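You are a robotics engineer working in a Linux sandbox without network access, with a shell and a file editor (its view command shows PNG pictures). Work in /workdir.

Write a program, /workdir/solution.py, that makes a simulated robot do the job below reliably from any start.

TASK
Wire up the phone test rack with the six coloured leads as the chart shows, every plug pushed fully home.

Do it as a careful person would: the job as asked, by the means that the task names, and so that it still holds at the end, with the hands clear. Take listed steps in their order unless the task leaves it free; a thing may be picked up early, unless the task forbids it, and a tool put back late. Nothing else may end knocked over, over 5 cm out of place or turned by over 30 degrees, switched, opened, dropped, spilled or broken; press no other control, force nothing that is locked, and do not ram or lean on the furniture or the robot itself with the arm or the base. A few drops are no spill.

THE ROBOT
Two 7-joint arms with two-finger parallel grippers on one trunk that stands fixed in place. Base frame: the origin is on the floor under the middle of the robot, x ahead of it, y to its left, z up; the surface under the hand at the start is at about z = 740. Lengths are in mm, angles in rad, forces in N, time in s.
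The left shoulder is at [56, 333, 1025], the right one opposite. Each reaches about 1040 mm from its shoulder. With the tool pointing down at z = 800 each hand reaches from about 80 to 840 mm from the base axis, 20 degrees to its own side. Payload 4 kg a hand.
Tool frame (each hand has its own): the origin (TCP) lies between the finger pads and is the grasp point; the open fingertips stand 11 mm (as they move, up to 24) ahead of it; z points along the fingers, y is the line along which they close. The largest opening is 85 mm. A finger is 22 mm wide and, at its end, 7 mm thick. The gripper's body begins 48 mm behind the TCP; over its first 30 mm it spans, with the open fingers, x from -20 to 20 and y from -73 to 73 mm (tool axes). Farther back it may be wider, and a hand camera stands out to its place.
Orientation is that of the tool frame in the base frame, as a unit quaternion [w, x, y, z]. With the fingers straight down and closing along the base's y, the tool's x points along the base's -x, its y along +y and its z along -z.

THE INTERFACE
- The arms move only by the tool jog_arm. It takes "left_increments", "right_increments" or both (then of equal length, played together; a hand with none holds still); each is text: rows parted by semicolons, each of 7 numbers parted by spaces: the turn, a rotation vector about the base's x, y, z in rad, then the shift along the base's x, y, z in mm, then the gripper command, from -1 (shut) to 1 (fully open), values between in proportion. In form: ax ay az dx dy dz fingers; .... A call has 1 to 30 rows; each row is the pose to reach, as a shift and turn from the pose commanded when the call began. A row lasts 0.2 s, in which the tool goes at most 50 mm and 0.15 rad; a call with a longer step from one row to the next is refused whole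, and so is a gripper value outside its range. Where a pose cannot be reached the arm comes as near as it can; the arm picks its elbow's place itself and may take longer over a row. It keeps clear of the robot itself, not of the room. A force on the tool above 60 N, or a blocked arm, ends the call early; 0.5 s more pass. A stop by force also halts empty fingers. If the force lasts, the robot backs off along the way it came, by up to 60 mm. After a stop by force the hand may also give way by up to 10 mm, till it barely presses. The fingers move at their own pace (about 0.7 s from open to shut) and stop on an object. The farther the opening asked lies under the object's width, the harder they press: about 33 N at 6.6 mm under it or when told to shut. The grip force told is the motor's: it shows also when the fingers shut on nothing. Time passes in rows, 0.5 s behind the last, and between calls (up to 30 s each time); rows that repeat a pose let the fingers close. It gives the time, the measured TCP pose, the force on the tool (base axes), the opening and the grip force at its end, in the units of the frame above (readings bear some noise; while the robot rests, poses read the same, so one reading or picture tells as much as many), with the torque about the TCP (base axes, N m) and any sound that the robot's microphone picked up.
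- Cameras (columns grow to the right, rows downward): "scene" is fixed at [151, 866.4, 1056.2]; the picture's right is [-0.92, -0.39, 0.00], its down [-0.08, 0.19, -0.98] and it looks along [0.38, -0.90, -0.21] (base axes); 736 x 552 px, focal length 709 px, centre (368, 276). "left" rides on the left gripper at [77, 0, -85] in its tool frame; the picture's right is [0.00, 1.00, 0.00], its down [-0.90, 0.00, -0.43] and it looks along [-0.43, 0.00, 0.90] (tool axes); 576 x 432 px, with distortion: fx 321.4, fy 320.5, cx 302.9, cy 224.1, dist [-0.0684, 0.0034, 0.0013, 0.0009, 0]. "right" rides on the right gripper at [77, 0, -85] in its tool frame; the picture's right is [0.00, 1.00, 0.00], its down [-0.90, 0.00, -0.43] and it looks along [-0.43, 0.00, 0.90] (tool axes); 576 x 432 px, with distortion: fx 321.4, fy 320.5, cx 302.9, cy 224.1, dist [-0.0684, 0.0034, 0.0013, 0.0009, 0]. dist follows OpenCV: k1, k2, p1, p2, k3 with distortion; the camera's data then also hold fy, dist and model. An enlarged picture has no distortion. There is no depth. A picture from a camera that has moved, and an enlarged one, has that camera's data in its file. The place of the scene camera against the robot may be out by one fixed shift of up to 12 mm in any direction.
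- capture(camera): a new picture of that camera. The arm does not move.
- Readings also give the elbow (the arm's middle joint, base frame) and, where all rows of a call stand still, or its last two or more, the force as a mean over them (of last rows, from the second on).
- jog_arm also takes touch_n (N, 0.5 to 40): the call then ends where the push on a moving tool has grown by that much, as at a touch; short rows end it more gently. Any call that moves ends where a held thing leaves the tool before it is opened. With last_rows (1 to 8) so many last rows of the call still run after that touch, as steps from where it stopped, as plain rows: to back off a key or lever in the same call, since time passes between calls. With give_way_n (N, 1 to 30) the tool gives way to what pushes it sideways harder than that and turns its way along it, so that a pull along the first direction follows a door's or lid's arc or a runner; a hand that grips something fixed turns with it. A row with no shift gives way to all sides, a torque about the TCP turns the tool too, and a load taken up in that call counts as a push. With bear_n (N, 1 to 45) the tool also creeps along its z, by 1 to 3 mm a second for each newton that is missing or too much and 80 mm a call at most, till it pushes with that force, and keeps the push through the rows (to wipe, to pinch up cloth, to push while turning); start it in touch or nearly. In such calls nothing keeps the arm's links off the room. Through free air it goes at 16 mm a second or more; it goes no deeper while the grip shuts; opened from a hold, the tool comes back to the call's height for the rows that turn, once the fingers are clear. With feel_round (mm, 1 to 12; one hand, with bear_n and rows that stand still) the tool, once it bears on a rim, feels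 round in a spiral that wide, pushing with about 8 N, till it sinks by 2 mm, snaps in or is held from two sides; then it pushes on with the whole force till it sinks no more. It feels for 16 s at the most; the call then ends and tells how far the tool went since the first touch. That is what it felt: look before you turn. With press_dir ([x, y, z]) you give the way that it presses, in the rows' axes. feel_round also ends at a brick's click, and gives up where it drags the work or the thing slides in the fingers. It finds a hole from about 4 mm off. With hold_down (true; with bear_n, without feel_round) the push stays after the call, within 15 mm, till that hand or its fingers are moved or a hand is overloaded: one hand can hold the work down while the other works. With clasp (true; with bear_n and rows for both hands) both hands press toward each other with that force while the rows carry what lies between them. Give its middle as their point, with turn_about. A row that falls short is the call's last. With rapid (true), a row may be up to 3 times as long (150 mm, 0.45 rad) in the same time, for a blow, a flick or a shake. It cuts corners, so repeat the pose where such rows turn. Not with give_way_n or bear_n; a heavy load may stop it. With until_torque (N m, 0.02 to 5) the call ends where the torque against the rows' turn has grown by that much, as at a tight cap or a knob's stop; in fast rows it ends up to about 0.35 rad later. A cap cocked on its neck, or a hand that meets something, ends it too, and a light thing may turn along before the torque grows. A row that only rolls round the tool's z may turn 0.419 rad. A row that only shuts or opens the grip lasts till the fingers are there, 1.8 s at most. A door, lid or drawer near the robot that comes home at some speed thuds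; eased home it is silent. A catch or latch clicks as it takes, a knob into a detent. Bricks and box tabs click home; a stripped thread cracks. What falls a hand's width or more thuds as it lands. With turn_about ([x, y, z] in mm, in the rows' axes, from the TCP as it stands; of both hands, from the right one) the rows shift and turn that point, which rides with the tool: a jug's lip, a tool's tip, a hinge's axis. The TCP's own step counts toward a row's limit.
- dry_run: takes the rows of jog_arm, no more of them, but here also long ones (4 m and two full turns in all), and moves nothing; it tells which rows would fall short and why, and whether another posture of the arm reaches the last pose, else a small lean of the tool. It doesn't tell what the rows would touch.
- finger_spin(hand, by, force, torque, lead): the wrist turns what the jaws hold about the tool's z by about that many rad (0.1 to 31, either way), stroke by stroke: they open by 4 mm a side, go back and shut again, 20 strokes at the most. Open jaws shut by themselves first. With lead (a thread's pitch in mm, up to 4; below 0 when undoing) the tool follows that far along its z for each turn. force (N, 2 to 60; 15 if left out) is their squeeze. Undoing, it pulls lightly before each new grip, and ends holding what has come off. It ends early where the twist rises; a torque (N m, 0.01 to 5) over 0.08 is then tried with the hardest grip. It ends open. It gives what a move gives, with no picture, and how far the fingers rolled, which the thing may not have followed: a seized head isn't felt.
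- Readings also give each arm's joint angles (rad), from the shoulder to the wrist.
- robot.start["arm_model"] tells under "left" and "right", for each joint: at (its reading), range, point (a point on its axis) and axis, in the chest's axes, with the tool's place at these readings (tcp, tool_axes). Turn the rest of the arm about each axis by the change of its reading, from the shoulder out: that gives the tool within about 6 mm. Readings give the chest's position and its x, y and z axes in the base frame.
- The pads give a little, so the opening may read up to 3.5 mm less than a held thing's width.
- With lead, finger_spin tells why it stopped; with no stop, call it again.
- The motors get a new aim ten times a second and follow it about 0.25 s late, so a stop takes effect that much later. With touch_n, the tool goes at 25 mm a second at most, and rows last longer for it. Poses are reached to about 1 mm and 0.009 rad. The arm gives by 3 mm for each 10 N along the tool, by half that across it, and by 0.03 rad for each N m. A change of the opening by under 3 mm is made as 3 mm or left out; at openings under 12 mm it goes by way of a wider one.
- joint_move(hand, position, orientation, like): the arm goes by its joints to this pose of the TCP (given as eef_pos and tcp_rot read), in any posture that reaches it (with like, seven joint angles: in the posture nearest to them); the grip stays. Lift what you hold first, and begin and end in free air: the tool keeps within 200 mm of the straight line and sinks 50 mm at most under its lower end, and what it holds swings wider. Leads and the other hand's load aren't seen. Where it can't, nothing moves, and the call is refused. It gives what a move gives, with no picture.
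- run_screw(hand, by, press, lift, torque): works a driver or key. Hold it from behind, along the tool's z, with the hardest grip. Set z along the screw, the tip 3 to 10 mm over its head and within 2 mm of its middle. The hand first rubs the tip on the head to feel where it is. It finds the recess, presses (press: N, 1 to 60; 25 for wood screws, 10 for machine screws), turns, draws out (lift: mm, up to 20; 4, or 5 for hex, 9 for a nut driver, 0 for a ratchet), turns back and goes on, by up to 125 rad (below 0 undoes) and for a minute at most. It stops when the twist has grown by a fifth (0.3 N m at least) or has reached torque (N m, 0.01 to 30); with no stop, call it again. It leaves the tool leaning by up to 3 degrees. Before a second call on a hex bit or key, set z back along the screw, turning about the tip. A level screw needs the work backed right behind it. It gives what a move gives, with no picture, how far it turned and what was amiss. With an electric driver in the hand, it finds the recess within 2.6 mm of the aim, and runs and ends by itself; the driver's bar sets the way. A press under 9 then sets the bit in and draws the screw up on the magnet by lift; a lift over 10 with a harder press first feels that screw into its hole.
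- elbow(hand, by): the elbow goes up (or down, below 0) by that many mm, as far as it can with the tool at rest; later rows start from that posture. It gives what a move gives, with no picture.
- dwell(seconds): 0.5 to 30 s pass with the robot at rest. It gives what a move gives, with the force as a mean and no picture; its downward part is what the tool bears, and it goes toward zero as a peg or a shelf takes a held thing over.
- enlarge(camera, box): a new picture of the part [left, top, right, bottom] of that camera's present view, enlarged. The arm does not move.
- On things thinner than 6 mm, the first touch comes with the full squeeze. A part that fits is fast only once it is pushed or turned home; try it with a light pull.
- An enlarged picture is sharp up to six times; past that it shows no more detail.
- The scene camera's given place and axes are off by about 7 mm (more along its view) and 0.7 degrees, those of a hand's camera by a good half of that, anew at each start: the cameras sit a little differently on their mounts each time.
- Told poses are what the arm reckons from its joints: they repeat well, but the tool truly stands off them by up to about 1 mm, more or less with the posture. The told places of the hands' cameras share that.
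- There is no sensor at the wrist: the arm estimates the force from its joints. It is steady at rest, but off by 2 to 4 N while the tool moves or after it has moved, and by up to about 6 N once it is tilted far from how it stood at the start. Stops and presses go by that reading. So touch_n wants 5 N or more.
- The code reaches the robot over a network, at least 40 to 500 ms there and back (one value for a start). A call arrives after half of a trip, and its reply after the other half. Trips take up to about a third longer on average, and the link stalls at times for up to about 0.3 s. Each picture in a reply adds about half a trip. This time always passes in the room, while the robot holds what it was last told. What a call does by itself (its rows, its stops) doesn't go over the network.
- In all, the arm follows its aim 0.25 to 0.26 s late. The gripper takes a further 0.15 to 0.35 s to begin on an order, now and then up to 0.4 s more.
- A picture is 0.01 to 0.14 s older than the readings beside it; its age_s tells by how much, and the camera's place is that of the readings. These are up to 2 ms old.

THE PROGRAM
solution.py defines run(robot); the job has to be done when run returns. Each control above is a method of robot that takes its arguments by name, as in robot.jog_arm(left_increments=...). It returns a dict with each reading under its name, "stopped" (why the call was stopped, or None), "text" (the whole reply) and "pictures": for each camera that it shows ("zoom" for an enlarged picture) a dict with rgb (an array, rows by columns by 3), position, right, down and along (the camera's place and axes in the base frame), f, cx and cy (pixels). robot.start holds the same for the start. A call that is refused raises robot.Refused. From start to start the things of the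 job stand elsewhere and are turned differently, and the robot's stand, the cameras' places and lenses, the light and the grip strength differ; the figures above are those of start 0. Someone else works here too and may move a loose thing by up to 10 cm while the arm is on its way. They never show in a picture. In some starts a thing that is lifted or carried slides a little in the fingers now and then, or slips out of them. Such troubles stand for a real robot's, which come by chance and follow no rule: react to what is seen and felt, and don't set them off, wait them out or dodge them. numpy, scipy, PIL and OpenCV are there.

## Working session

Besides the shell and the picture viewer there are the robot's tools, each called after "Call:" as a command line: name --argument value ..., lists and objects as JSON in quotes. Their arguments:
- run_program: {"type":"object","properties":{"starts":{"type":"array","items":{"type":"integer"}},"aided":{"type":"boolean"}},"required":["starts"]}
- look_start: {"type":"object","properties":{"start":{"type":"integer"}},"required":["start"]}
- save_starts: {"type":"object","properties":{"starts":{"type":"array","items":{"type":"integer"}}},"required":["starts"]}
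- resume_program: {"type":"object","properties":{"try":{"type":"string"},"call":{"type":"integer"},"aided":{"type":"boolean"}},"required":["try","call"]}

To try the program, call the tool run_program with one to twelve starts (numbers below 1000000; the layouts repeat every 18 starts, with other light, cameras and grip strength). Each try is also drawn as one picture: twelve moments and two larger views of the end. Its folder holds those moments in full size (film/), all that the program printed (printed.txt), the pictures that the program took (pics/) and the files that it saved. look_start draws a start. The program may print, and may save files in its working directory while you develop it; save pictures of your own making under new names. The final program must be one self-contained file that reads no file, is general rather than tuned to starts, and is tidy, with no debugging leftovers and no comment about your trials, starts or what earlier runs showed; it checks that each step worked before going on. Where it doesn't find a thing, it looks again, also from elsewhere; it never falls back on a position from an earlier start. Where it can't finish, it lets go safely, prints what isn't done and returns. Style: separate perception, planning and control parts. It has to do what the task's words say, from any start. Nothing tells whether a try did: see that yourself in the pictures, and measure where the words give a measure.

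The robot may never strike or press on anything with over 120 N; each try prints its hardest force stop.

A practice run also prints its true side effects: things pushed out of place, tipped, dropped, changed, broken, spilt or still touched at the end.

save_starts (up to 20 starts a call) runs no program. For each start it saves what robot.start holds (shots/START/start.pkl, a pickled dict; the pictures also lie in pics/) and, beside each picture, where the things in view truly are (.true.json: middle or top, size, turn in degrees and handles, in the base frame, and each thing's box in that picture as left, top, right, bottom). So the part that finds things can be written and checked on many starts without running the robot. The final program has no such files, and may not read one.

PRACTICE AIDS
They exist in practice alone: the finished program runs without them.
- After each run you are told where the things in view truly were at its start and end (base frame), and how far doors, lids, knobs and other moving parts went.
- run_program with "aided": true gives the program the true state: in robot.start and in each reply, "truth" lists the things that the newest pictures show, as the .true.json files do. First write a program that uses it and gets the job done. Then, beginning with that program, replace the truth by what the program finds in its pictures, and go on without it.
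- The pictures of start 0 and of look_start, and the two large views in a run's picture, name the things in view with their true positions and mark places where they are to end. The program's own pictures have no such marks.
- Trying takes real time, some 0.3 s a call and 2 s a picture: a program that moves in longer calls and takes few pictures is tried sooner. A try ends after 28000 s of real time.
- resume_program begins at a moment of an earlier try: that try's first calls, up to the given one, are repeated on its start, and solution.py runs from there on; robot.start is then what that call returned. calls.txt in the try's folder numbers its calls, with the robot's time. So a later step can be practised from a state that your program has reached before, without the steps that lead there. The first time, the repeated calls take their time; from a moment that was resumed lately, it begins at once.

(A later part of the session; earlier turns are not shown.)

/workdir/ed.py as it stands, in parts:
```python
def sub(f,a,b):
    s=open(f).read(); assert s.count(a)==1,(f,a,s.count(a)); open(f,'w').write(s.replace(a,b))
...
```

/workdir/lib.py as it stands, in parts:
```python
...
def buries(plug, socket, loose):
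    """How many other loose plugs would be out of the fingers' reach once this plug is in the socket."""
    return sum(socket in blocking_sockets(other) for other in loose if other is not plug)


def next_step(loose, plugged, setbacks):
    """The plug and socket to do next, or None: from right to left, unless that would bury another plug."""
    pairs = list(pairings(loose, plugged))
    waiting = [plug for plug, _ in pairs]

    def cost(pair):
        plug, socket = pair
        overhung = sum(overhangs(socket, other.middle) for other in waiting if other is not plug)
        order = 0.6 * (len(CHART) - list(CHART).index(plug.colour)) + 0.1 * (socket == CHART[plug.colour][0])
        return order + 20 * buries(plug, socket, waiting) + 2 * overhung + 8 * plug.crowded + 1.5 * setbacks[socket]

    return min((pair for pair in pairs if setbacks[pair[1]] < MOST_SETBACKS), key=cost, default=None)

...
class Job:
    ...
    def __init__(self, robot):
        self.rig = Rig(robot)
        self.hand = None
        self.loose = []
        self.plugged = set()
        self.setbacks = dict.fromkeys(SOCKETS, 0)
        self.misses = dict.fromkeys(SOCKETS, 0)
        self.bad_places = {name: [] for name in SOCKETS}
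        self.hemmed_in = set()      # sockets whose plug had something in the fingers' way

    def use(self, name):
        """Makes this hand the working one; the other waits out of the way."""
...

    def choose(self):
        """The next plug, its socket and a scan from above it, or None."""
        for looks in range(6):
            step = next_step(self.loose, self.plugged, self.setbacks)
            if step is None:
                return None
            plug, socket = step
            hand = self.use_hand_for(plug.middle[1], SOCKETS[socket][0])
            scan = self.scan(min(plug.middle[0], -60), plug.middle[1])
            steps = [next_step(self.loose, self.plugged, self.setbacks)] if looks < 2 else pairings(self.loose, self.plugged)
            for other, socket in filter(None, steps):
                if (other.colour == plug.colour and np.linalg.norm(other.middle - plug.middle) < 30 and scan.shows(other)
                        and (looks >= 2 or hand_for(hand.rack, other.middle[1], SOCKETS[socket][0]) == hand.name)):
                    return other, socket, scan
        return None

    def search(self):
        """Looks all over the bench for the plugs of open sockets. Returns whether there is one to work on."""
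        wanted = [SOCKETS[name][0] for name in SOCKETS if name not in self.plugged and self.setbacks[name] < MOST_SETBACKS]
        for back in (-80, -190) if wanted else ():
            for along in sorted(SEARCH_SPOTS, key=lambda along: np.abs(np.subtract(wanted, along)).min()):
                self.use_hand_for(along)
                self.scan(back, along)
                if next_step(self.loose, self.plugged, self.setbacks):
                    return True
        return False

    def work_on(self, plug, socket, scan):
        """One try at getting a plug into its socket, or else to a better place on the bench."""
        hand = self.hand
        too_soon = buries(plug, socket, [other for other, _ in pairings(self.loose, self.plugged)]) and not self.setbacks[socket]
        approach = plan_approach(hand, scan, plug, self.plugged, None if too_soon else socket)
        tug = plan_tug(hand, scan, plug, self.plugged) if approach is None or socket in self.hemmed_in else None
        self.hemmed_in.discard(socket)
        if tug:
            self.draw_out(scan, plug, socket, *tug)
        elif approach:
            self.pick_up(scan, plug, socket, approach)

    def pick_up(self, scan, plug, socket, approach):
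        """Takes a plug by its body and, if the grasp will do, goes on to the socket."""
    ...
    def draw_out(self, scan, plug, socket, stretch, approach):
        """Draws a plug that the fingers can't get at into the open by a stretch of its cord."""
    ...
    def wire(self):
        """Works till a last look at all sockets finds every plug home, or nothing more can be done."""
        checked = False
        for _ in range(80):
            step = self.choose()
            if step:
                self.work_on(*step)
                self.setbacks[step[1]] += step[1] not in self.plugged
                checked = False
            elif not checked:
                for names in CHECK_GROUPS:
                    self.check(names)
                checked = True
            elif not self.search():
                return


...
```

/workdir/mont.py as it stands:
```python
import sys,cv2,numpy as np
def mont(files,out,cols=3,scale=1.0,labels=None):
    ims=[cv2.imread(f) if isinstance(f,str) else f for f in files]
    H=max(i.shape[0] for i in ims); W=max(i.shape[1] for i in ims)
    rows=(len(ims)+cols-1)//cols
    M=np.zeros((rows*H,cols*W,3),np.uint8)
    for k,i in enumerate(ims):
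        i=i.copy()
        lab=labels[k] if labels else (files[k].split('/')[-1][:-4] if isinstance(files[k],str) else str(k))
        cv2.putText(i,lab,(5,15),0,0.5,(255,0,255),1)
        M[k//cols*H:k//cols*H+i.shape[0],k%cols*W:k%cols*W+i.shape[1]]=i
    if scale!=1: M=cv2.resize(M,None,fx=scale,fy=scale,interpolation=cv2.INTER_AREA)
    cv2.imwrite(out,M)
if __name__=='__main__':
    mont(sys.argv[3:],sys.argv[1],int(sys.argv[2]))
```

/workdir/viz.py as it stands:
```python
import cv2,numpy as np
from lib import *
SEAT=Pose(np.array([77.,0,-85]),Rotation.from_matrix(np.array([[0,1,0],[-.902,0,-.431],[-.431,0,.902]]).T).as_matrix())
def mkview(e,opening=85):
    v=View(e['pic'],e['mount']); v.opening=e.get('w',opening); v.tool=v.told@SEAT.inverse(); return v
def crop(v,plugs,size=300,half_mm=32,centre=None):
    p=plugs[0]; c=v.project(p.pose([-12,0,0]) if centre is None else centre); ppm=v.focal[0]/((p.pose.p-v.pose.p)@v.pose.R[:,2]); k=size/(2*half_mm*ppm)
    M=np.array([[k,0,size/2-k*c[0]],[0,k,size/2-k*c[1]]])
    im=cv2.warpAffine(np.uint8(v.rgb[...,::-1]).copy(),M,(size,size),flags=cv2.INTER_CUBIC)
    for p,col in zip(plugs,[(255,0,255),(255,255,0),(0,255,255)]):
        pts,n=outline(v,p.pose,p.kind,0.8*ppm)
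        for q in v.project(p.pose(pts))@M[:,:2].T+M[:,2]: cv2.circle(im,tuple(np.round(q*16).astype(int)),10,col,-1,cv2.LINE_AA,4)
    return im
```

```bash
cd /workdir && cat src/e_leads.py; cat pick.py; cat dev.py; cat ex2.py
```

```text
# ======================================================================================
# Perception: leads and plugs
# ======================================================================================

MAP_LEVEL = 4.0 - SOCKET_HEIGHT
PLUG_MIDDLE = Pose(np.array([-BODY_LENGTH / 2, 0.0, 0.0]), np.eye(3))
LYING = (3.0, 3.0, 0.5, 0.03, 0.03, 0.15)      # how loosely a plug's pose is known on the bench,
GRIPPED = (1.5, 0.4, 1.0, 0.03, 0.06, 0.02)    # in the fingers
SEATED = (3.0, 1.0, 0.4, 0.03, 0.03, 0.04)     # and in a socket
CONTRASTS = {  # mixes of red, green and blue in which a lead stands out from all else
    "black": (-0.33, -0.33, -0.33), "white": (0.2, 0.3, 0.5), "red": (1.0, -1.0, 0.0),
    "yellow": (0.0, 1.0, -1.0), "green": (-0.6, 1.0, -0.4), "blue": (-0.5, -0.5, 1.0),
}


@dataclass(eq=False)
class Plug:
    colour: str
    kind: Kind
    pose: Pose
    match: float = 0.0      # the share of its outline that the picture bore out
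    crowded: bool = False   # whether a loose lead lies where the fingertips would land

    @property
    def middle(self):
        return self.pose(PLUG_MIDDLE.p)


def outline(view, pose, kind, spacing):
    """Points (plug frame) on the outline of a plug's body and sleeve, and their outward normals in the picture."""
    hulls = []
    for part in plug_parts(kind):
        uv = view.project(pose(part))
        order = cv2.convexHull(uv.astype(np.float32), returnPoints=False).ravel()
        order = np.r_[order, order[0]]
        sides = np.diff(uv[order], axis=0)
        hulls.append((part[order], uv[order], unit(sides[:, ::-1] * [1, -1] + 1e-9)))
    points, normals = [], []
    for own in hulls[:2]:
        corners, uv, outward = own
        lengths = np.r_[0, np.cumsum(np.linalg.norm(np.diff(uv, axis=0), axis=1))]
        along = np.arange(spacing / 2, lengths[-1], spacing)
        samples = np.column_stack([np.interp(along, lengths, values) for values in corners.T])
        at = view.project(pose(samples))
        free = np.all([np.einsum("pci,ci->pc", at[:, None] - other[1][:-1], other[2]).max(axis=1) > 0.6 * spacing
                       for other in hulls if other is not own], axis=0)
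        points.append(samples[free])
        normals.append(outward[np.searchsorted(lengths, along) - 1][free])
    return np.vstack(points), np.vstack(normals)


def find_edges(view, image, uv, normals, reach):
    """Along each normal, how many pixels away the image falls most steeply, and how steeply."""
    steps = np.arange(-np.ceil(reach) - 1, np.ceil(reach) + 1.1, 0.5)
    profiles = view.sample(uv[:, None] + steps[:, None] * normals[:, None], image)
    fall, steps = (profiles[:, :-2] - profiles[:, 2:]), steps[1:-1]
    peaks = np.where((fall[:, 1:-1] >= fall[:, :-2]) & (fall[:, 1:-1] > fall[:, 2:]), fall[:, 1:-1], 0)
    best, rows = (peaks * np.exp(-(steps[1:-1] / reach) ** 2)).argmax(axis=1), np.arange(len(uv))
    before, at, after = (fall[rows, best + k] for k in range(3))
    fine = np.clip((before - after) / (2 * np.minimum(before - 2 * at + after, -1e-6)), -1, 1)
    return steps[best + 1] + 0.5 * fine, peaks[rows, best] * view.inside(uv, 2.0)


def fit_plug(view, plug, spread, gripped=False):
    """The plug laid on its outline in the picture. spread says how far it may be from where it is thought:
    along, across and up, and in roll, pitch and yaw. The pads hide the flanks of a gripped plug."""
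    def placed(change):
        return (plug.pose @ PLUG_MIDDLE).nudged(change) @ PLUG_MIDDLE.inverse()

    image = cv2.GaussianBlur(view.balanced @ np.float32(CONTRASTS[plug.colour]), (0, 0), 1.0)
    pixels_per_mm = view.focal[0] / ((plug.pose.p - view.pose.p) @ view.pose.R[:, 2])
    stiffness, change = np.asarray(spread, float) ** -2.0, np.zeros(6)
    for reach in (3.0, 2.0, 1.2, 0.8, 0.6):
        points, normals = outline(view, placed(change), plug.kind, 0.8 * pixels_per_mm)
        if gripped:
            free = (np.abs(points[:, 1]) < plug.kind.width / 2 - 0.7) | (points[:, 0] > -2.0)
            points, normals = points[free], normals[free]
        uv = view.project(placed(change)(points))
        offsets, falls = find_edges(view, image, uv, normals, max(reach * pixels_per_mm, 1.5))
        offsets, weights = offsets / pixels_per_mm, ramp(falls, 0.008, max(0.4 * np.percentile(falls, 75), 0.02))
        slopes = np.column_stack([((view.project(placed(change + nudge)(points)) - uv) * normals).sum(axis=1)
                                  for nudge in 1e-4 * np.eye(6)]) / (1e-4 * pixels_per_mm)
        step = np.zeros(6)
        for scale in np.array([1.0, 0.7, 0.5, 0.35, 0.35]) * reach:
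            trust = weights / (1 + ((offsets - slopes @ step) / scale) ** 2) ** 2 / 0.4 ** 2
            step = np.linalg.solve((slopes.T * trust) @ slopes + np.diag(stiffness),
                                   (slopes.T * trust) @ offsets - stiffness * change)
        change = change + step
    fuzzy = 0.5 * (plug.colour == "white")      # its shaded edges are as grey as the bench
    on_edge = np.abs(offsets - slopes @ step) < 0.2 + max(fuzzy, 0.7 / pixels_per_mm)
    return Plug(plug.colour, plug.kind, placed(change), float(np.mean(weights * on_edge)))


@cache
def plug_stencil(kind, yaw, reach=30):
    """A filter (1 mm cells) that gives 1 for a plug of this heading with its middle at the centre."""
    cells = np.stack(np.meshgrid(*[np.arange(-reach, reach + 1.0)] * 2, indexing="ij"), -1)
    x, y = np.moveaxis(cells @ heading(yaw)[:2, :2], -1, 0)
    ahead, aside = np.abs(x) - BODY_LENGTH / 2, np.abs(y) - kind.width / 2
    behind = (x < 0) & (ahead > 3) & (ahead < 15)
    parts = [((ahead < -0.5) & (aside < -0.5), 0.65), (behind & (np.abs(y) < 2), 0.35),
             (behind & (np.abs(y) > 4) & (np.abs(y) < 8), -0.3), ((ahead < 0) & (aside > 2) & (aside < 5), -0.4),
             ((x > 0) & (ahead > 2) & (ahead < 15) & (aside < 0), -0.3)]
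    return sum(part * weight / part.sum() for part, weight in parts).astype(np.float32)


def likely_poses(patch, place, kind):
    """Rough poses of a plug that would explain the blob in the middle of a patch of a colour's map."""
    yaws = np.radians(np.arange(-180, 180, 7.5))
    scores = np.array([cv2.matchTemplate(patch, plug_stencil(kind, yaw), cv2.TM_CCORR) for yaw in yaws])
    least = max(0.45, scores.max() - 0.15)
    while scores.max() > least:
        turn, row, column = np.unravel_index(scores.argmax(), scores.shape)
        middle = np.r_[place + [row, column] - scores.shape[1] // 2, kind.height / 2 - SOCKET_HEIGHT]
        for glare in (0.0, 4.0):      # a shining nose can pass for part of the body
            yield Pose(middle, heading(yaws[turn])).nudged([BODY_LENGTH / 2 - glare, 0, 0, 0, 0, 0])
        scores[np.abs(wrap(yaws - yaws[turn])) < 0.6] = 0


def long_parts(layer):
    """A colour's map without specks such as glints and scraps of shadow."""
    solid = cv2.morphologyEx(np.uint8(layer > 0.5), cv2.MORPH_OPEN, np.ones((2, 2)))
    _, labels, boxes, _ = cv2.connectedComponentsWithStats(solid)
    return np.float32(solid * (np.hypot(boxes[:, cv2.CC_STAT_WIDTH], boxes[:, cv2.CC_STAT_HEIGHT]) > 35)[labels])


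class Scan:
    """What a picture from above shows on the bench, as maps of 1 mm cells in the rack's frame.
    What lies in the given boxes, the rack and the plugs in it, is left out."""

    def __init__(self, view, rack, boxes):
        self.view, self.rack, self.eye = view, rack, rack.inverse()(view.pose.p)
        self.corner = np.round(self.eye[:2]) - [260, 230]
        cells = np.stack(np.meshgrid(np.arange(421.0), np.arange(461.0), indexing="ij"), -1) + self.corner
        points = rack(np.dstack([cells, np.full(cells.shape[:2], MAP_LEVEL)]))
        picture, self.seen = view.warp(points)
        self.seen &= (view.warp(points, view.gripper_mask())[0] == 0) & (cells[..., 0] > BENCH_FRONT + 8)
        blank = np.uint8(~self.seen)
        for low, high in boxes:
            corners = self.cells(block(*np.column_stack([low - 2, high + 2])))
            cv2.fillConvexPoly(blank, cv2.convexHull(np.int32(np.round(corners[:, ::-1]))), 1)
        picture[blank > 0] = bench_grey(view.rgb)
        bench = cv2.medianBlur(np.uint8(picture), 61) + np.float32(1)
        relative = np.where(blank[..., None], 1, picture / bench)
        self.layers = {colour: hue_strength(relative, colour) for colour in CHART if colour in HUES}
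        headroom = np.minimum(250 / bench.max(axis=2) - 1, 0.2).clip(0.04)
        self.layers["white"] = ramp(relative.min(axis=2) - 1, 0.3 * headroom, headroom)
        self.layers["black"] = ramp(relative.max(axis=2), 0.7, 0.5) * ramp(np.ptp(relative, axis=2), 0.25, 0.15)

    def cords(self, colours, besides):
        """The map of the leads of these colours, without one plug and the first of its cord."""
        total = np.zeros(self.seen.shape, np.float32)
        for colour in colours:
            layer = long_parts(self.layers[colour])
            if colour == besides.colour:
                half = besides.kind.width / 2 + 3
                own = besides.pose([[x, side * y, z] for x, y in ((16, half), (-26, half), (-70, 12)) for side in (-1, 1)
                                    for z in (-4, 5)])
                cv2.fillConvexPoly(layer, cv2.convexHull(np.int32(self.cells(own)[:, ::-1])), 0.0)
            total = np.maximum(total, layer)
        return total

    def cells(self, points):
        """Where in the maps points show (rack frame), also those that stand above the bench."""
        rays = points - self.eye
        return self.eye[:2] + rays[..., :2] * (MAP_LEVEL - self.eye[2]) / rays[..., 2:] - self.corner

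    def cover(self, layer, points):
        """For each set of points (rack frame), the share that a map covers."""
        cells = self.cells(points)[..., ::-1]
        return self.view.sample(cells.reshape(-1, *cells.shape[-2:]), np.float32(layer)).mean(axis=-1).reshape(cells.shape[:-2])

    def plugs(self, colour):
        """The plugs of this colour that lie in full view on the bench (rack frame), the clearest first."""
        layer = np.float32(self.layers[colour])
        thick = cv2.GaussianBlur(layer, (0, 0), 3.0)
        candidates, found = [], []
        while thick.max() > 0.6 and len(candidates) < 60:
            row, column = np.unravel_index(thick.argmax(), thick.shape)
            cv2.circle(thick, (int(column), int(row)), 18, 0, -1)
            patch = cv2.getRectSubPix(layer, (85, 85), (float(column), float(row)))
            for kind in {socket_kind(name) for name in CHART[colour]}:
                candidates += [fit_plug(self.view, Plug(colour, kind, self.rack @ pose), LYING)
                               for pose in likely_poses(patch, self.corner + [row, column], kind)]
        for plug in candidates:
            plug.pose = self.rack.inverse() @ plug.pose
            plug.match *= 1.0 if next(self.follow_cord(plug), None) else 0.7
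        for plug in sorted(candidates, key=lambda plug: -plug.match):
            if plug.match > 0.5 and all(np.linalg.norm(plug.middle - other.middle) > 15 for other in found):
                found.append(plug)
        return [plug for plug in found if self.shows(plug)]

    def follow_cord(self, plug):
        """Poses on a plug's cord, 5 mm apart, from its sleeve backwards and each facing the plug."""
        layer = self.layers[plug.colour]
        pose, turns = plug.pose.nudged([SLEEVE_END + 5, 0, 0, 0, 0, 0]), np.linspace(-0.4, 0.4, 9)
        for _ in range(24):
            ways = [Pose(pose.p, heading(pose.yaw + turn)) for turn in turns]
            cover = self.cover(layer, np.array([way(block(np.arange(-14, -2), [-1, 0, 1], [0])) for way in ways]))
            if cover.max() < 0.35:
                return
            pose = ways[np.argmax(cover - 0.1 * np.abs(turns))].nudged([-5, 0, 0, 0, 0, 0])
            yield pose

    def shows(self, plug):
        cells = np.int32(self.cells(plug.pose([[x, y, 0] for x in (1, -36) for y in (-11, 11)])))
        return np.all((cells >= 0) & (cells < self.seen.shape)) and self.seen[tuple(cells.T)].all()


def find_seated(view, rack, name, expected):
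    """The plug that belongs in this socket as the picture shows it there, relative to its home, or None.
    Less of its outline will do where it is expected."""
    colour, kind = socket_colour(name), socket_kind(name)
    home = rack @ Pose(socket_place(name), np.eye(3))
    plug = max((fit_plug(view, Plug(colour, kind, home.shifted(-gap * rack.R[:, 0])), SEATED) for gap in (0, 3, 6, 9)),
               key=lambda plug: plug.match)
    keep(view, "seated", plug)  #dbg
    plug.pose = home.inverse() @ plug.pose
    say(" seated", name, round(plug.match, 2), desc(plug.pose))  #dbg
    entered = plug.pose.p[0] > -kind.nose[0] and np.abs(plug.pose.p[1:]).max() < 2.5
    return plug if entered and plug.match > (0.35 if expected else 0.45) else None
import pickle,sys
from viz import *
from mont import mont
ims=[];labs=[]
for a in sys.argv[1:]:
    d,idx=a.split(':'); log=pickle.load(open(f'runs/{d}/log.pkl','rb'))
    for i in map(int,idx.split(',')):
        e=log[i]; v=mkview(e)
        if e.get('plug'):
            c,k,p,R,m=e['plug']; ims.append(crop(v,[Plug(c,KINDS[k],Pose(p,R))],400,34)); labs.append(f"{d[-3:]} {i} {e['kind']} {m:.2f}")
        else: ims.append(cv2.resize(np.uint8(v.rgb[...,::-1]),(533,400),interpolation=cv2.INTER_AREA)); labs.append(f"{d[-3:]} {i} {e['kind']}")
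mont(ims,'v/a.png',3 if max(i.shape[1] for i in ims)>400 else 4,1,labs)
import pickle
np.set_printoptions(suppress=True,precision=2,linewidth=200,legacy='1.25')
OUT=open('dbg.txt','w'); LOG=[]
def say(*a): print(*a,file=OUT,flush=True)
def keep(v,kind,p=None):
    h=v.hand; LOG.append(dict(hand=h.name,kind=kind,pic=v.picture,mount=h.mount,w=v.opening,rack=(h.rack.p,h.rack.R),plug=p and (p.colour,[k for k in KINDS if KINDS[k]==p.kind][0],p.pose.p,p.pose.R,p.match)))
    say('  #',len(LOG)-1,kind)
def desc(P): return f"{P.p.round(1)} rpy {np.degrees(Rotation.from_matrix(P.R).as_euler('xyz')).round(1)}"
TR=open('trace.txt','w')
def trace(rig,control,a):
    h=rig.hands[a.get('hand') or ('left' if 'left_increments' in a else 'right')]; P=h.rack.inverse()@h.pose if h.rack else h.pose
    e=h.rack.inverse()(h.reading('elbow')) if h.rack else h.reading('elbow')
    print(round(rig.readings['time_s']),f"#{len(LOG)}",h.name[0],control[:5],P.p.round(),'z',P.R[:,2],'yaw',round(np.degrees(np.arctan2(-P.R[0,1],P.R[1,1]))),h.reading('joint angles'),e.round(),round(h.opening,1),h.reading('ft_force').round(),str(rig.readings['stopped'] or '')[:90],file=TR,flush=True)
_run=run
def run(robot):
    try: _run(robot)
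    finally: pickle.dump(LOG,open('log.pkl','wb'))
# practice only: let plugs go on purpose at random points of the carry
_present=present
RNG=np.random.default_rng(5); DROPPED=set()
def present(hand,held,name):
    global RNG
    if not DROPPED: RNG=np.random.default_rng(int(abs(hand.mount[0])*1e4)); DROPPED.add(0)
    if name not in DROPPED and RNG.random()<0.55:
        DROPPED.add(name)
        before = hand.rack @ Pose(socket_place(name) + [-36, 0, 0], np.eye(3)) @ held.inverse()
        above = before.shifted(UP * (CARRY_HEIGHT - SOCKET_HEIGHT)); s=RNG.choice([0,0.3,0.6,1.0]); a=hand.pose
        hand.move(Pose(a.p+s*(above.p-a.p),rot(s*rotvec(above.R@a.R.T))@a.R),step=20)
        say(' * DROP',s)
        hand.grip(30.0); hand.grip(0.0)
        return None
    DROPPED.add(name)
    return _present(hand,held,name)
```

```bash
cd /workdir && python pick.py 024_start159:22,23,41,59,69,73 && ls runs/024_start159 runs/024_start159/film
```

```text
runs/024_start159:
calls.txt
dbg.txt
film
film.png
log.pkl
pics
printed.txt
solution.py
trace.txt

runs/024_start159/film:
00_0s.png
01_44s.png
02_83s.png
03_122s.png
04_173s.png
05_246s.png
06_308s.png
07_427s.png
08_588s.png
09_724s.png
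10_847s.png
11_953s.png
```

View /workdir/v/a.png

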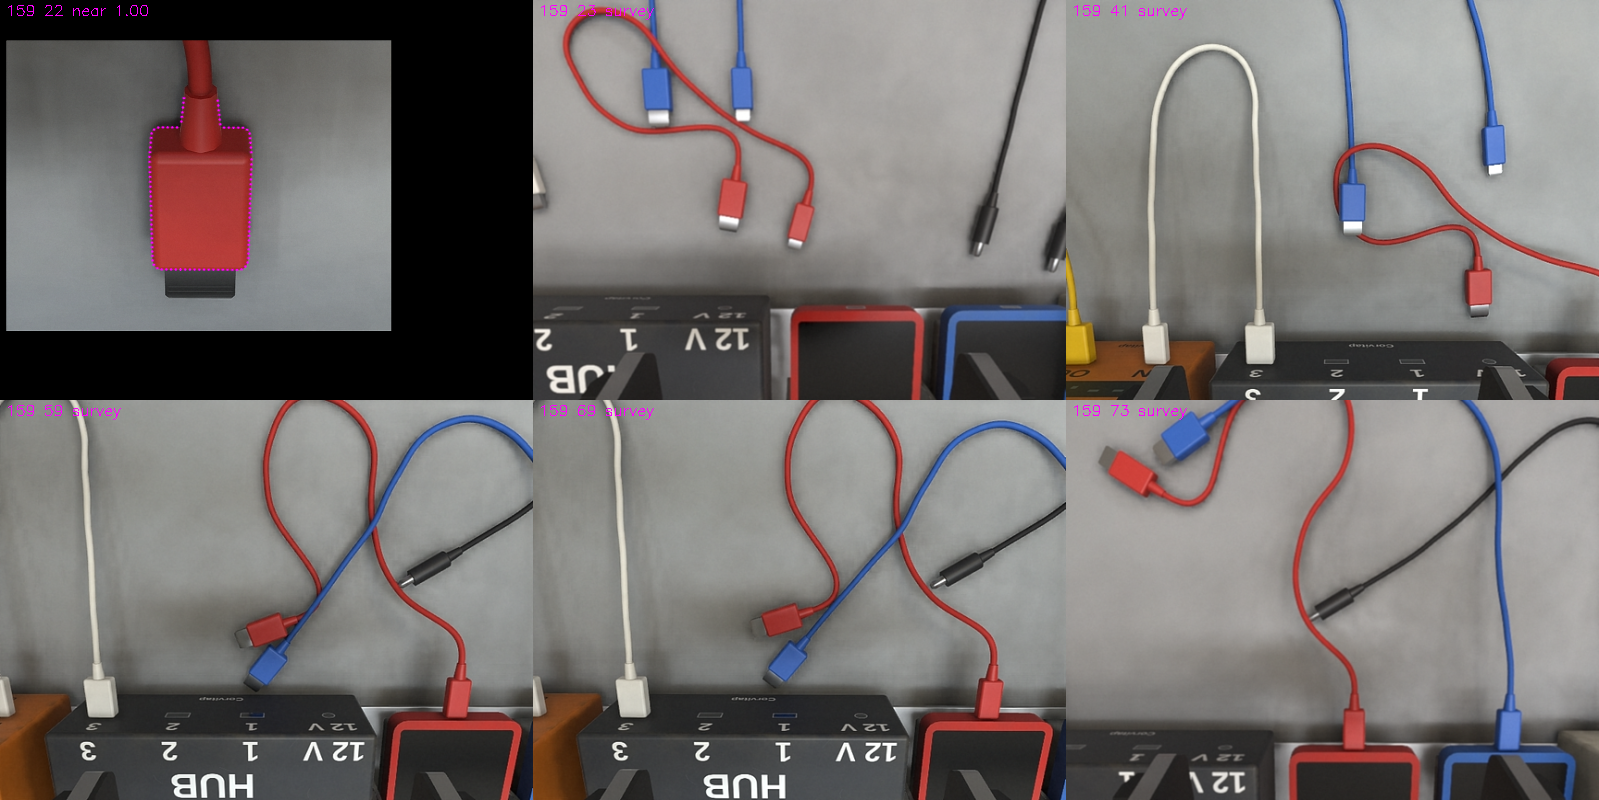

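```bash
cd /workdir && cat ed.py && cat build.py && cat src/a_geometry.py src/c_views.py src/d_rack.py
```

```text
def sub(f,a,b):
    s=open(f).read(); assert s.count(a)==1,(f,a,s.count(a)); open(f,'w').write(s.replace(a,b))
P='src/p_control.py'; J='src/r_job.py'; M='src/m_planning.py'; L='src/e_leads.py'; R='src/d_rack.py'; B='src/b_model.py'; V='src/c_views.py'
import glob,sys,re
src=''.join(open(f).read() for f in sorted(glob.glob('/workdir/src/*.py')))
clean=''.join(l for l in src.splitlines(True) if '#dbg' not in l)
open('/workdir/lib.py','w').write(clean)
if len(sys.argv)>1:
    out=src+'\n\n'+''.join(open(f).read() for f in sys.argv[1:])
else: out=clean
open('/workdir/solution.py','w').write(out)
"""Wires up the phone test rack: six leads, twelve plugs, each pushed home until it snaps.

Parts: the model of the job, perception, planning, control, and the job itself (run).
Lengths are in mm, angles in rad, forces in N.
"""
from contextlib import suppress
from dataclasses import dataclass
from functools import cache, cached_property

import cv2
import numpy as np
from scipy.optimize import least_squares
from scipy.spatial.transform import Rotation

# ======================================================================================
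# Model: geometry helpers, the rack, the plugs, the chart and the gripper
# ======================================================================================

UP = np.array([0.0, 0.0, 1.0])


def unit(v):
    return v / np.linalg.norm(v, axis=-1, keepdims=True)


def rot(vector):
    return Rotation.from_rotvec(vector).as_matrix()


def rotvec(matrix):
    return Rotation.from_matrix(matrix).as_rotvec()


def heading(yaw, pitch=0.0, roll=0.0):
    """Axes (forward, left, up) of a thing that points along yaw, with its nose raised by pitch."""
    return rot([0, 0, yaw]) @ rot([0, -pitch, 0]) @ rot([roll, 0, 0])


def wrap(angle):
    return (angle + np.pi) % (2 * np.pi) - np.pi


def block(xs, ys, zs):
    """All points of a grid."""
    return np.stack(np.meshgrid(xs, ys, zs, indexing="ij"), -1).reshape(-1, 3).astype(float)


@dataclass(eq=False)
class Pose:
    p: np.ndarray
    R: np.ndarray

    def __call__(self, points):
        return np.asarray(points, float) @ self.R.T + self.p

    def __matmul__(self, other):
        return Pose(self(other.p), self.R @ other.R)

    def inverse(self):
        return Pose(-self.R.T @ self.p, self.R.T)

    def shifted(self, shift):
        return Pose(self.p + shift, self.R)

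    def nudged(self, change):
        """This pose shifted by change[:3] and turned by change[3:], both in its own axes."""
        return self @ Pose(np.asarray(change[:3], float), rot(change[3:]))

    @property
    def yaw(self):
        return np.arctan2(self.R[1, 0], self.R[0, 0])

    @property
    def pitch(self):
        return np.arcsin(np.clip(self.R[2, 0], -1, 1))


def between(start, goal, share):
    """The pose at this share of the straight way from start to goal."""
    return Pose(start.p + share * (goal.p - start.p), rot(share * rotvec(goal.R @ start.R.T)) @ start.R)


# ======================================================================================
# Perception: pictures
# ======================================================================================

class View:
    """A picture and the camera that took it. mount corrects the camera's told place."""

    def __init__(self, picture, mount=np.zeros(6)):
        self.picture = picture
        self.rgb = np.asarray(picture["rgb"], np.float32)
        axes = np.column_stack([picture["right"], picture["down"], picture["along"]])
        self.told = Pose(np.array(picture["position"], float), Rotation.from_matrix(axes).as_matrix())
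        self.pose = self.told.nudged(mount)
        self.focal = np.array([picture["f"], picture.get("fy", picture["f"])])
        self.centre = np.array([picture["cx"], picture["cy"]]) - 0.5
        self.dist = picture.get("dist")

    @cached_property
    def balanced(self):
        """The picture over the bench's grey."""
        return self.rgb / bench_grey(self.rgb)

    def gripper_mask(self):
        """1 where the hand's own fingers may show in the picture."""
        mask = np.zeros(self.rgb.shape[:2], np.float32)
        for side in (-1, 1):
            corners = [[x, side * (self.opening / 2 + y), fingertip_reach(self.opening) + z] for x in (-13, 13)
                       for y, z in ((-1.5, 1), (9, 1), (28, -25), (28, -50), (-1.5, -50))]
            cv2.fillConvexPoly(mask, cv2.convexHull(np.int32(self.project(self.tool(corners)))), 1.0)
        return mask

    def project(self, points, camera=None):
        camera = camera or self.pose
        local = (points - camera.p) @ camera.R
        xy = local[..., :2] / np.maximum(local[..., 2:], 1.0)
        if self.dist is not None:
            k1, k2, p1, p2, _ = self.dist
            x, y = xy[..., 0], xy[..., 1]
            r = np.minimum(x * x + y * y, 3.0)
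            radial = 1 + k1 * r + k2 * r * r
            xy = np.stack([x * radial + 2 * p1 * x * y + p2 * (r + 2 * x * x),
                           y * radial + p1 * (r + 2 * y * y) + 2 * p2 * x * y], -1)
        return xy * self.focal + self.centre

    def inside(self, uv, margin=0.0):
        height, width = self.rgb.shape[:2]
        return ((uv[..., 0] >= margin) & (uv[..., 0] <= width - 1 - margin)
                & (uv[..., 1] >= margin) & (uv[..., 1] <= height - 1 - margin))

    def sample(self, uv, image=None):
        """Picture values at a two-dimensional array of pixel places."""
        uv = uv.astype(np.float32)
        return cv2.remap(self.rgb if image is None else image, uv[..., 0], uv[..., 1], cv2.INTER_LINEAR,
                         borderMode=cv2.BORDER_REPLICATE)

    def warp(self, points, image=None):
        """Picture values at a grid of points in space, and where the grid is in view."""
        uv = self.project(points)
        return self.sample(uv, image), self.inside(uv, 1.0)


def ramp(values, low, high):
    return np.clip((values - low) / (high - low), 0, 1)


def bench_grey(rgb):
    """The colour in which the grey bench shows in a picture that it fills for a good part."""
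    pixels = rgb.reshape(-1, 3)[::7]
    plain = pixels[np.ptp(pixels, axis=1) < 0.3 * pixels.max(axis=1)]
    level = plain.mean(axis=1)
    lit = plain[level > 0.6 * np.percentile(level, 85)]
    return np.median(lit, axis=0)


HUES = {"red": (0, 14), "orange": (26, 10), "yellow": (47, 12), "green": (130, 35), "blue": (220, 25)}


def hue_strength(relative, colour):
    """How strongly (0 to 1) each pixel has the colour; relative is the picture over the bench's grey."""
    hue, saturation, value = cv2.split(cv2.cvtColor(relative.astype(np.float32), cv2.COLOR_RGB2HSV))
    middle, reach = HUES[colour]
    off = np.abs((hue - middle + 180) % 360 - 180)
    return ramp(off, 1.4 * reach, 0.8 * reach) * ramp(saturation, 0.15, 0.42) * ramp(value, 0.12, 0.25)


# ======================================================================================
# Perception: the rack
# ======================================================================================

def rack_marks():
    """Patches by which the rack is known from afar: (colour, height, outlines with their weights)."""
    def top(name, grow):
        left, right, depth, _ = DEVICES[name]
        return np.array([(-grow, left + grow), (depth + grow, left + grow),
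                         (depth + grow, right - grow), (-grow, right - grow)], float)

    marks = [("orange", DEVICES["meter"][3], [(top("meter", 14), -1.0), (top("meter", 0), 1.0)])]
    for colour in ("blue", "red"):
        name = colour + " phone"
        marks.append((colour, DEVICES[name][3], [(top(name, 12), -0.7), (top(name, 1), 2.0), (top(name, -7), -0.7),
                                                 (top(name, -20), 0.0)]))
    return marks


def find_rack(views):
    """The rack's rough pose from the orange meter and the two phone cases, or None."""
    cell = 2.0
    xs, ys = np.arange(300, 1000, cell), np.arange(-700, 700, cell)
    grid = np.stack(np.meshgrid(xs, ys, indexing="ij"), -1)
    layers = []
    for colour, height, outlines in rack_marks():
        points = np.dstack([grid, np.full(grid.shape[:2], BENCH_Z + SOCKET_HEIGHT + height)])
        layer = np.zeros(grid.shape[:2], np.float32)
        for view in views:
            strength, seen = view.warp(points, hue_strength(view.rgb / bench_grey(view.rgb), colour))
            layer = np.maximum(layer, strength * seen)
        layers.append((layer, outlines))
    best, reach = (0.0, None), 200
    for yaw in np.radians(np.arange(-20, 20.1, 1.0)):
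        scores = []
        for layer, outlines in layers:
            kernel = np.zeros((2 * reach + 1, 2 * reach + 1), np.float32)
            for outline, weight in outlines:
                corners = (outline @ heading(yaw)[:2, :2].T / cell + reach)[:, ::-1]
                cv2.fillConvexPoly(kernel, np.round(corners * 16).astype(np.int32), weight, shift=4)
            scores.append(cv2.filter2D(layer, -1, kernel / kernel[kernel > 0].sum(), borderType=cv2.BORDER_CONSTANT))
        total = np.sum(scores, axis=0) * (np.min(scores, axis=0) > 0.08)
        i, j = np.unravel_index(total.argmax(), total.shape)
        if total[i, j] > best[0]:
            best = (total[i, j], Pose(np.array([xs[i], ys[j], BENCH_Z + SOCKET_HEIGHT]), heading(yaw)))
    return best[1] if best[0] > 0.8 else None


def socket_fit(view, rack, place, kind, reach, cell):
    """How well (0 to 1) a dark mouth in a light rim on a plain face explains the picture, for each offset
    of up to reach (sideways, upwards) from place in the rack's front plane."""
    half = np.array(kind.mouth) / 2
    size = np.ceil((half + RIM_WIDTH + 1.6) / cell).astype(int)
    y, z = np.meshgrid(np.arange(-size[0], size[0] + 1) * cell, np.arange(-size[1], size[1] + 1) * cell)
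    outside = np.hypot(y, z) - half[0] if kind.round else np.maximum(np.abs(y) - half[0], np.abs(z) - half[1])
    count = size + np.round(np.array(reach) / cell).astype(int)
    y, z = np.meshgrid(np.arange(-count[0], count[0] + 1) * cell, np.arange(-count[1], count[1] + 1) * cell)
    points = rack(place + np.stack([0 * y, y, z], -1))
    patch, seen = view.warp(points)
    pixels = view.project(points[count[1]:count[1] + 2, count[0]:count[0] + 2])
    blur = 0.8 / np.linalg.norm([pixels[0, 1] - pixels[0, 0], pixels[1, 0] - pixels[0, 0]], axis=1)
    mouth, framed = (cv2.GaussianBlur(ramp(outside - edge, cell / 2, -cell / 2), (0, 0), blur[0], sigmaY=blur[1])
                     for edge in (0.0, RIM_WIDTH))
    basis, scales = np.linalg.qr(np.stack([np.ones(mouth.size), framed.ravel(), mouth.ravel()], 1))
    basis = (basis * np.sign(np.diag(scales))).T.reshape(3, *mouth.shape).astype(np.float32)
    explained = spread = darkness = 0.0
    for channel in cv2.split(patch - patch.mean(axis=(0, 1))):
        level, frame, hole = (cv2.matchTemplate(channel, part, cv2.TM_CCORR) for part in basis)
        explained = explained + frame ** 2 + hole ** 2
        spread = spread + cv2.matchTemplate(channel ** 2, np.ones_like(basis[0]), cv2.TM_CCORR) - level ** 2
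        darkness = darkness - hole
    whole = cv2.matchTemplate(seen.astype(np.float32), np.ones_like(basis[0]), cv2.TM_CCORR) > mouth.size - 0.5
    return explained / (spread + 6.0 * mouth.size) * whole * (darkness > 1.5 * np.sqrt(mouth.size))


def peak_offset(response, cell):
    """The offset of a response's peak from its middle, as (columns, rows), to a fraction of a cell."""
    i, j = np.unravel_index(response[1:-1, 1:-1].argmax(), np.subtract(response.shape, 2))
    near = response[i:i + 3, j:j + 3]
    fine = [(line[0] - line[2]) / (2 * min(line[0] - 2 * line[1] + line[2], -1e-9)) for line in (near[1], near[:, 1])]
    return (np.array([j + 1, i + 1]) + np.clip(fine, -1, 1) - (np.array(response.shape[::-1]) - 1) / 2) * cell


def find_socket(view, rack, name, place, reach):
    """Where the picture shows the socket in the rack's front plane (rack frame), or None."""
    kind = socket_kind(name)
    if not view.inside(view.project(rack(place)), -100):
        return None
    for cell, span in ((0.25, reach), (0.08, (0.5, 0.5))):
        fit = socket_fit(view, rack, place, kind, span, cell)
        if fit.max() < 0.65:
            return None
        place = place + np.r_[0.0, peak_offset(fit, cell)]
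    return place


def find_finger_corners(view):
    """Pixel places of the two fingertips' outer corners against the lighter bench, or None."""
    cell, scores = 0.1, {}
    y, z = np.meshgrid(np.arange(-70, 71) * cell, np.arange(-60, 61) * cell)

    def step(inside, outside):
        return (outside / outside.sum() - inside / inside.sum()).astype(np.float32)

    edges = [step((abs(y - at) < 1) & (z < 0) & (z > -1), (abs(y - at) < 1) & (z > 0) & (z < 1)) for at in (-1.5, -3.5, -5.5)]
    edges += [step((abs(z - at) < 1) & (y < 0) & (y > -0.5), (abs(z - at) < 1) & (y > 0) & (y < 0.5)) for at in (-2, -4)]
    y, z = np.meshgrid(np.arange(-250, 251) * cell, np.arange(-330, 331) * cell)
    for side in (-1, 1):
        patch, _ = view.warp(view.tool(finger_corner(side, view.opening) + np.stack([0 * y, y, z], -1)))
        steps = np.array([cv2.matchTemplate(np.log(patch.mean(axis=2) + 10), edge[:, ::side].copy(), cv2.TM_CCORR) for edge in edges])
        scores[side] = steps.mean(axis=0) * (steps.min(axis=0) > 0.12)
    near = np.ones((61, 181), np.uint8)     # the camera's offset shifts both corners nearly alike
    paired = {side: scores[side] * cv2.dilate(scores[-side], near) for side in scores}
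    if min(score.max() for score in paired.values()) == 0:
        return None
    return {side: view.project(view.tool(finger_corner(side, view.opening) + np.r_[0, peak_offset(paired[side], cell)]))
            for side in paired}


def fit_mount_and_rack(sightings, rack, mount):
    """The camera's true seat and the rack's pose that agree best with what was seen.

    A sighting is (view, pixel place, point, in_rack): a socket in the rack's frame, or a fingertip in the tool's.
    Returns the mount, the rack and the largest miss in mm.
    """
    def moved(x):
        return rack.nudged([*x[6:9], 0, 0, x[9]])

    def misses(x):
        found, rows = moved(x), []
        for view, uv, point, in_rack in sightings:
            camera, place = view.told.nudged(x[:6]), (found if in_rack else view.tool)(point)
            rows.append((view.project(place, camera) - uv) / view.focal * np.linalg.norm(place - camera.p))
        return np.ravel(rows)

    def cost(x):
        return np.r_[misses(x) / 0.15, x[:3] / 5, x[3:6] / 0.008, (moved(x).p[2] - BENCH_Z - SOCKET_HEIGHT) / 1.0,
                     x[6:8] / 30, x[9] / 0.03]

    x = least_squares(cost, np.r_[mount, np.zeros(4)], loss="soft_l1", f_scale=2.0, x_scale="jac").x
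    return x[:6], moved(x), np.abs(misses(x)).max()
```

```bash
cd /workdir && python - <<'EOF'
from ed import *
sub(M,'''def next_step(loose, plugged, setbacks):
    """The plug and socket to do next, or None: from right to left, unless that would bury another plug."""''','''def next_step(loose, plugged, setbacks, deferred):
    """The plug and socket to do next, or None: from right to left, unless that would bury another plug.
    Deferred sockets come last."""''')
sub(M,'''        return order + 20 * buries(plug, socket, waiting) + 2 * overhung + 8 * plug.crowded + 1.5 * setbacks[socket]
''','''        hindrance = 20 * buries(plug, socket, waiting) + 2 * overhung + 8 * plug.crowded
        return socket in deferred, order + hindrance + 1.5 * setbacks[socket]
''')
sub(J,'''        self.hemmed_in = set()      # sockets whose plug had something in the fingers' way
''','''        self.hemmed_in = set()      # sockets whose plug had something in the fingers' way
        self.deferred = set()       # sockets whose plug can't be got at till something else has moved
''')
sub(J,'''    def choose(self):
        """The next plug, its socket and a scan from above it, or None."""
        for looks in range(6):
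            step = next_step(self.loose, self.plugged, self.setbacks)
''','''    def next_step(self):
        return next_step(self.loose, self.plugged, self.setbacks, self.deferred)

    def choose(self):
        """The next plug, its socket and a scan from above it, or None."""
        for looks in range(6):
            step = self.next_step()
''')
sub(J,'''steps = [next_step(self.loose, self.plugged, self.setbacks)] if looks < 2''','''steps = [self.next_step()] if looks < 2''')
sub(J,'''                if next_step(self.loose, self.plugged, self.setbacks):''','''                if self.next_step():''')
sub(J,'''        self.hemmed_in.discard(socket)
        if tug:
            self.draw_out(scan, plug, socket, *tug)
        elif approach:
            self.pick_up(scan, plug, socket, approach)
''','''        if not tug and not approach:
            self.setbacks[socket] += socket in self.deferred
            self.deferred.add(socket)
            return
        self.hemmed_in.discard(socket)
        self.deferred.clear()
        if tug:
            self.draw_out(scan, plug, socket, *tug)
        else:
            self.pick_up(scan, plug, socket, approach)
        self.setbacks[socket] += socket not in self.plugged
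''')
sub(J,'''                self.work_on(*step)
                self.setbacks[step[1]] += step[1] not in self.plugged
''','''                self.work_on(*step)
''')
sub(J,'for _ in range(80):','for _ in range(100):')
EOF
python build.py dev.py ex2.py && python -c "import solution" && rm -f dbg.txt trace.txt; cat odd.py | head -30
```

```text
# only the unusual picks of runs
import sys,re,subprocess,glob,os
ds=[os.path.basename(d) for a in sys.argv[1:] for d in sorted(glob.glob(f'runs/{a}*'))]
for l in subprocess.run(['python','brief.py',*ds],capture_output=True,text=True).stdout.splitlines():
    if l.startswith('=='): print(l); continue
    if 'calibrated' in l:
        if l.count('calibrated')!=2 or max(float(x) for x in re.findall(r'calibrated \d+ (\S+)',l))>0.6: print(l)
        continue
    odd='SNAP' not in l or re.search(r'!|FEEL|ASIDE|TUG|NOAPP|SNAP@(33|38|45)',l) or l.count('SNAP')>1
    h=re.search(r' h(\d\S+)',l)
    if h and float(h[1])<0.5 and 'hub 12' not in l: odd=True
    marks=[m for m in re.findall(r'\[\d+ [a-zA-Z0-9 ]+? (\d\.\d+) (\S+)\]',l) if float(m[0])<0.6 or float(m[1])<-1.2]
    if odd or marks: print(l.replace(' .',''))
```

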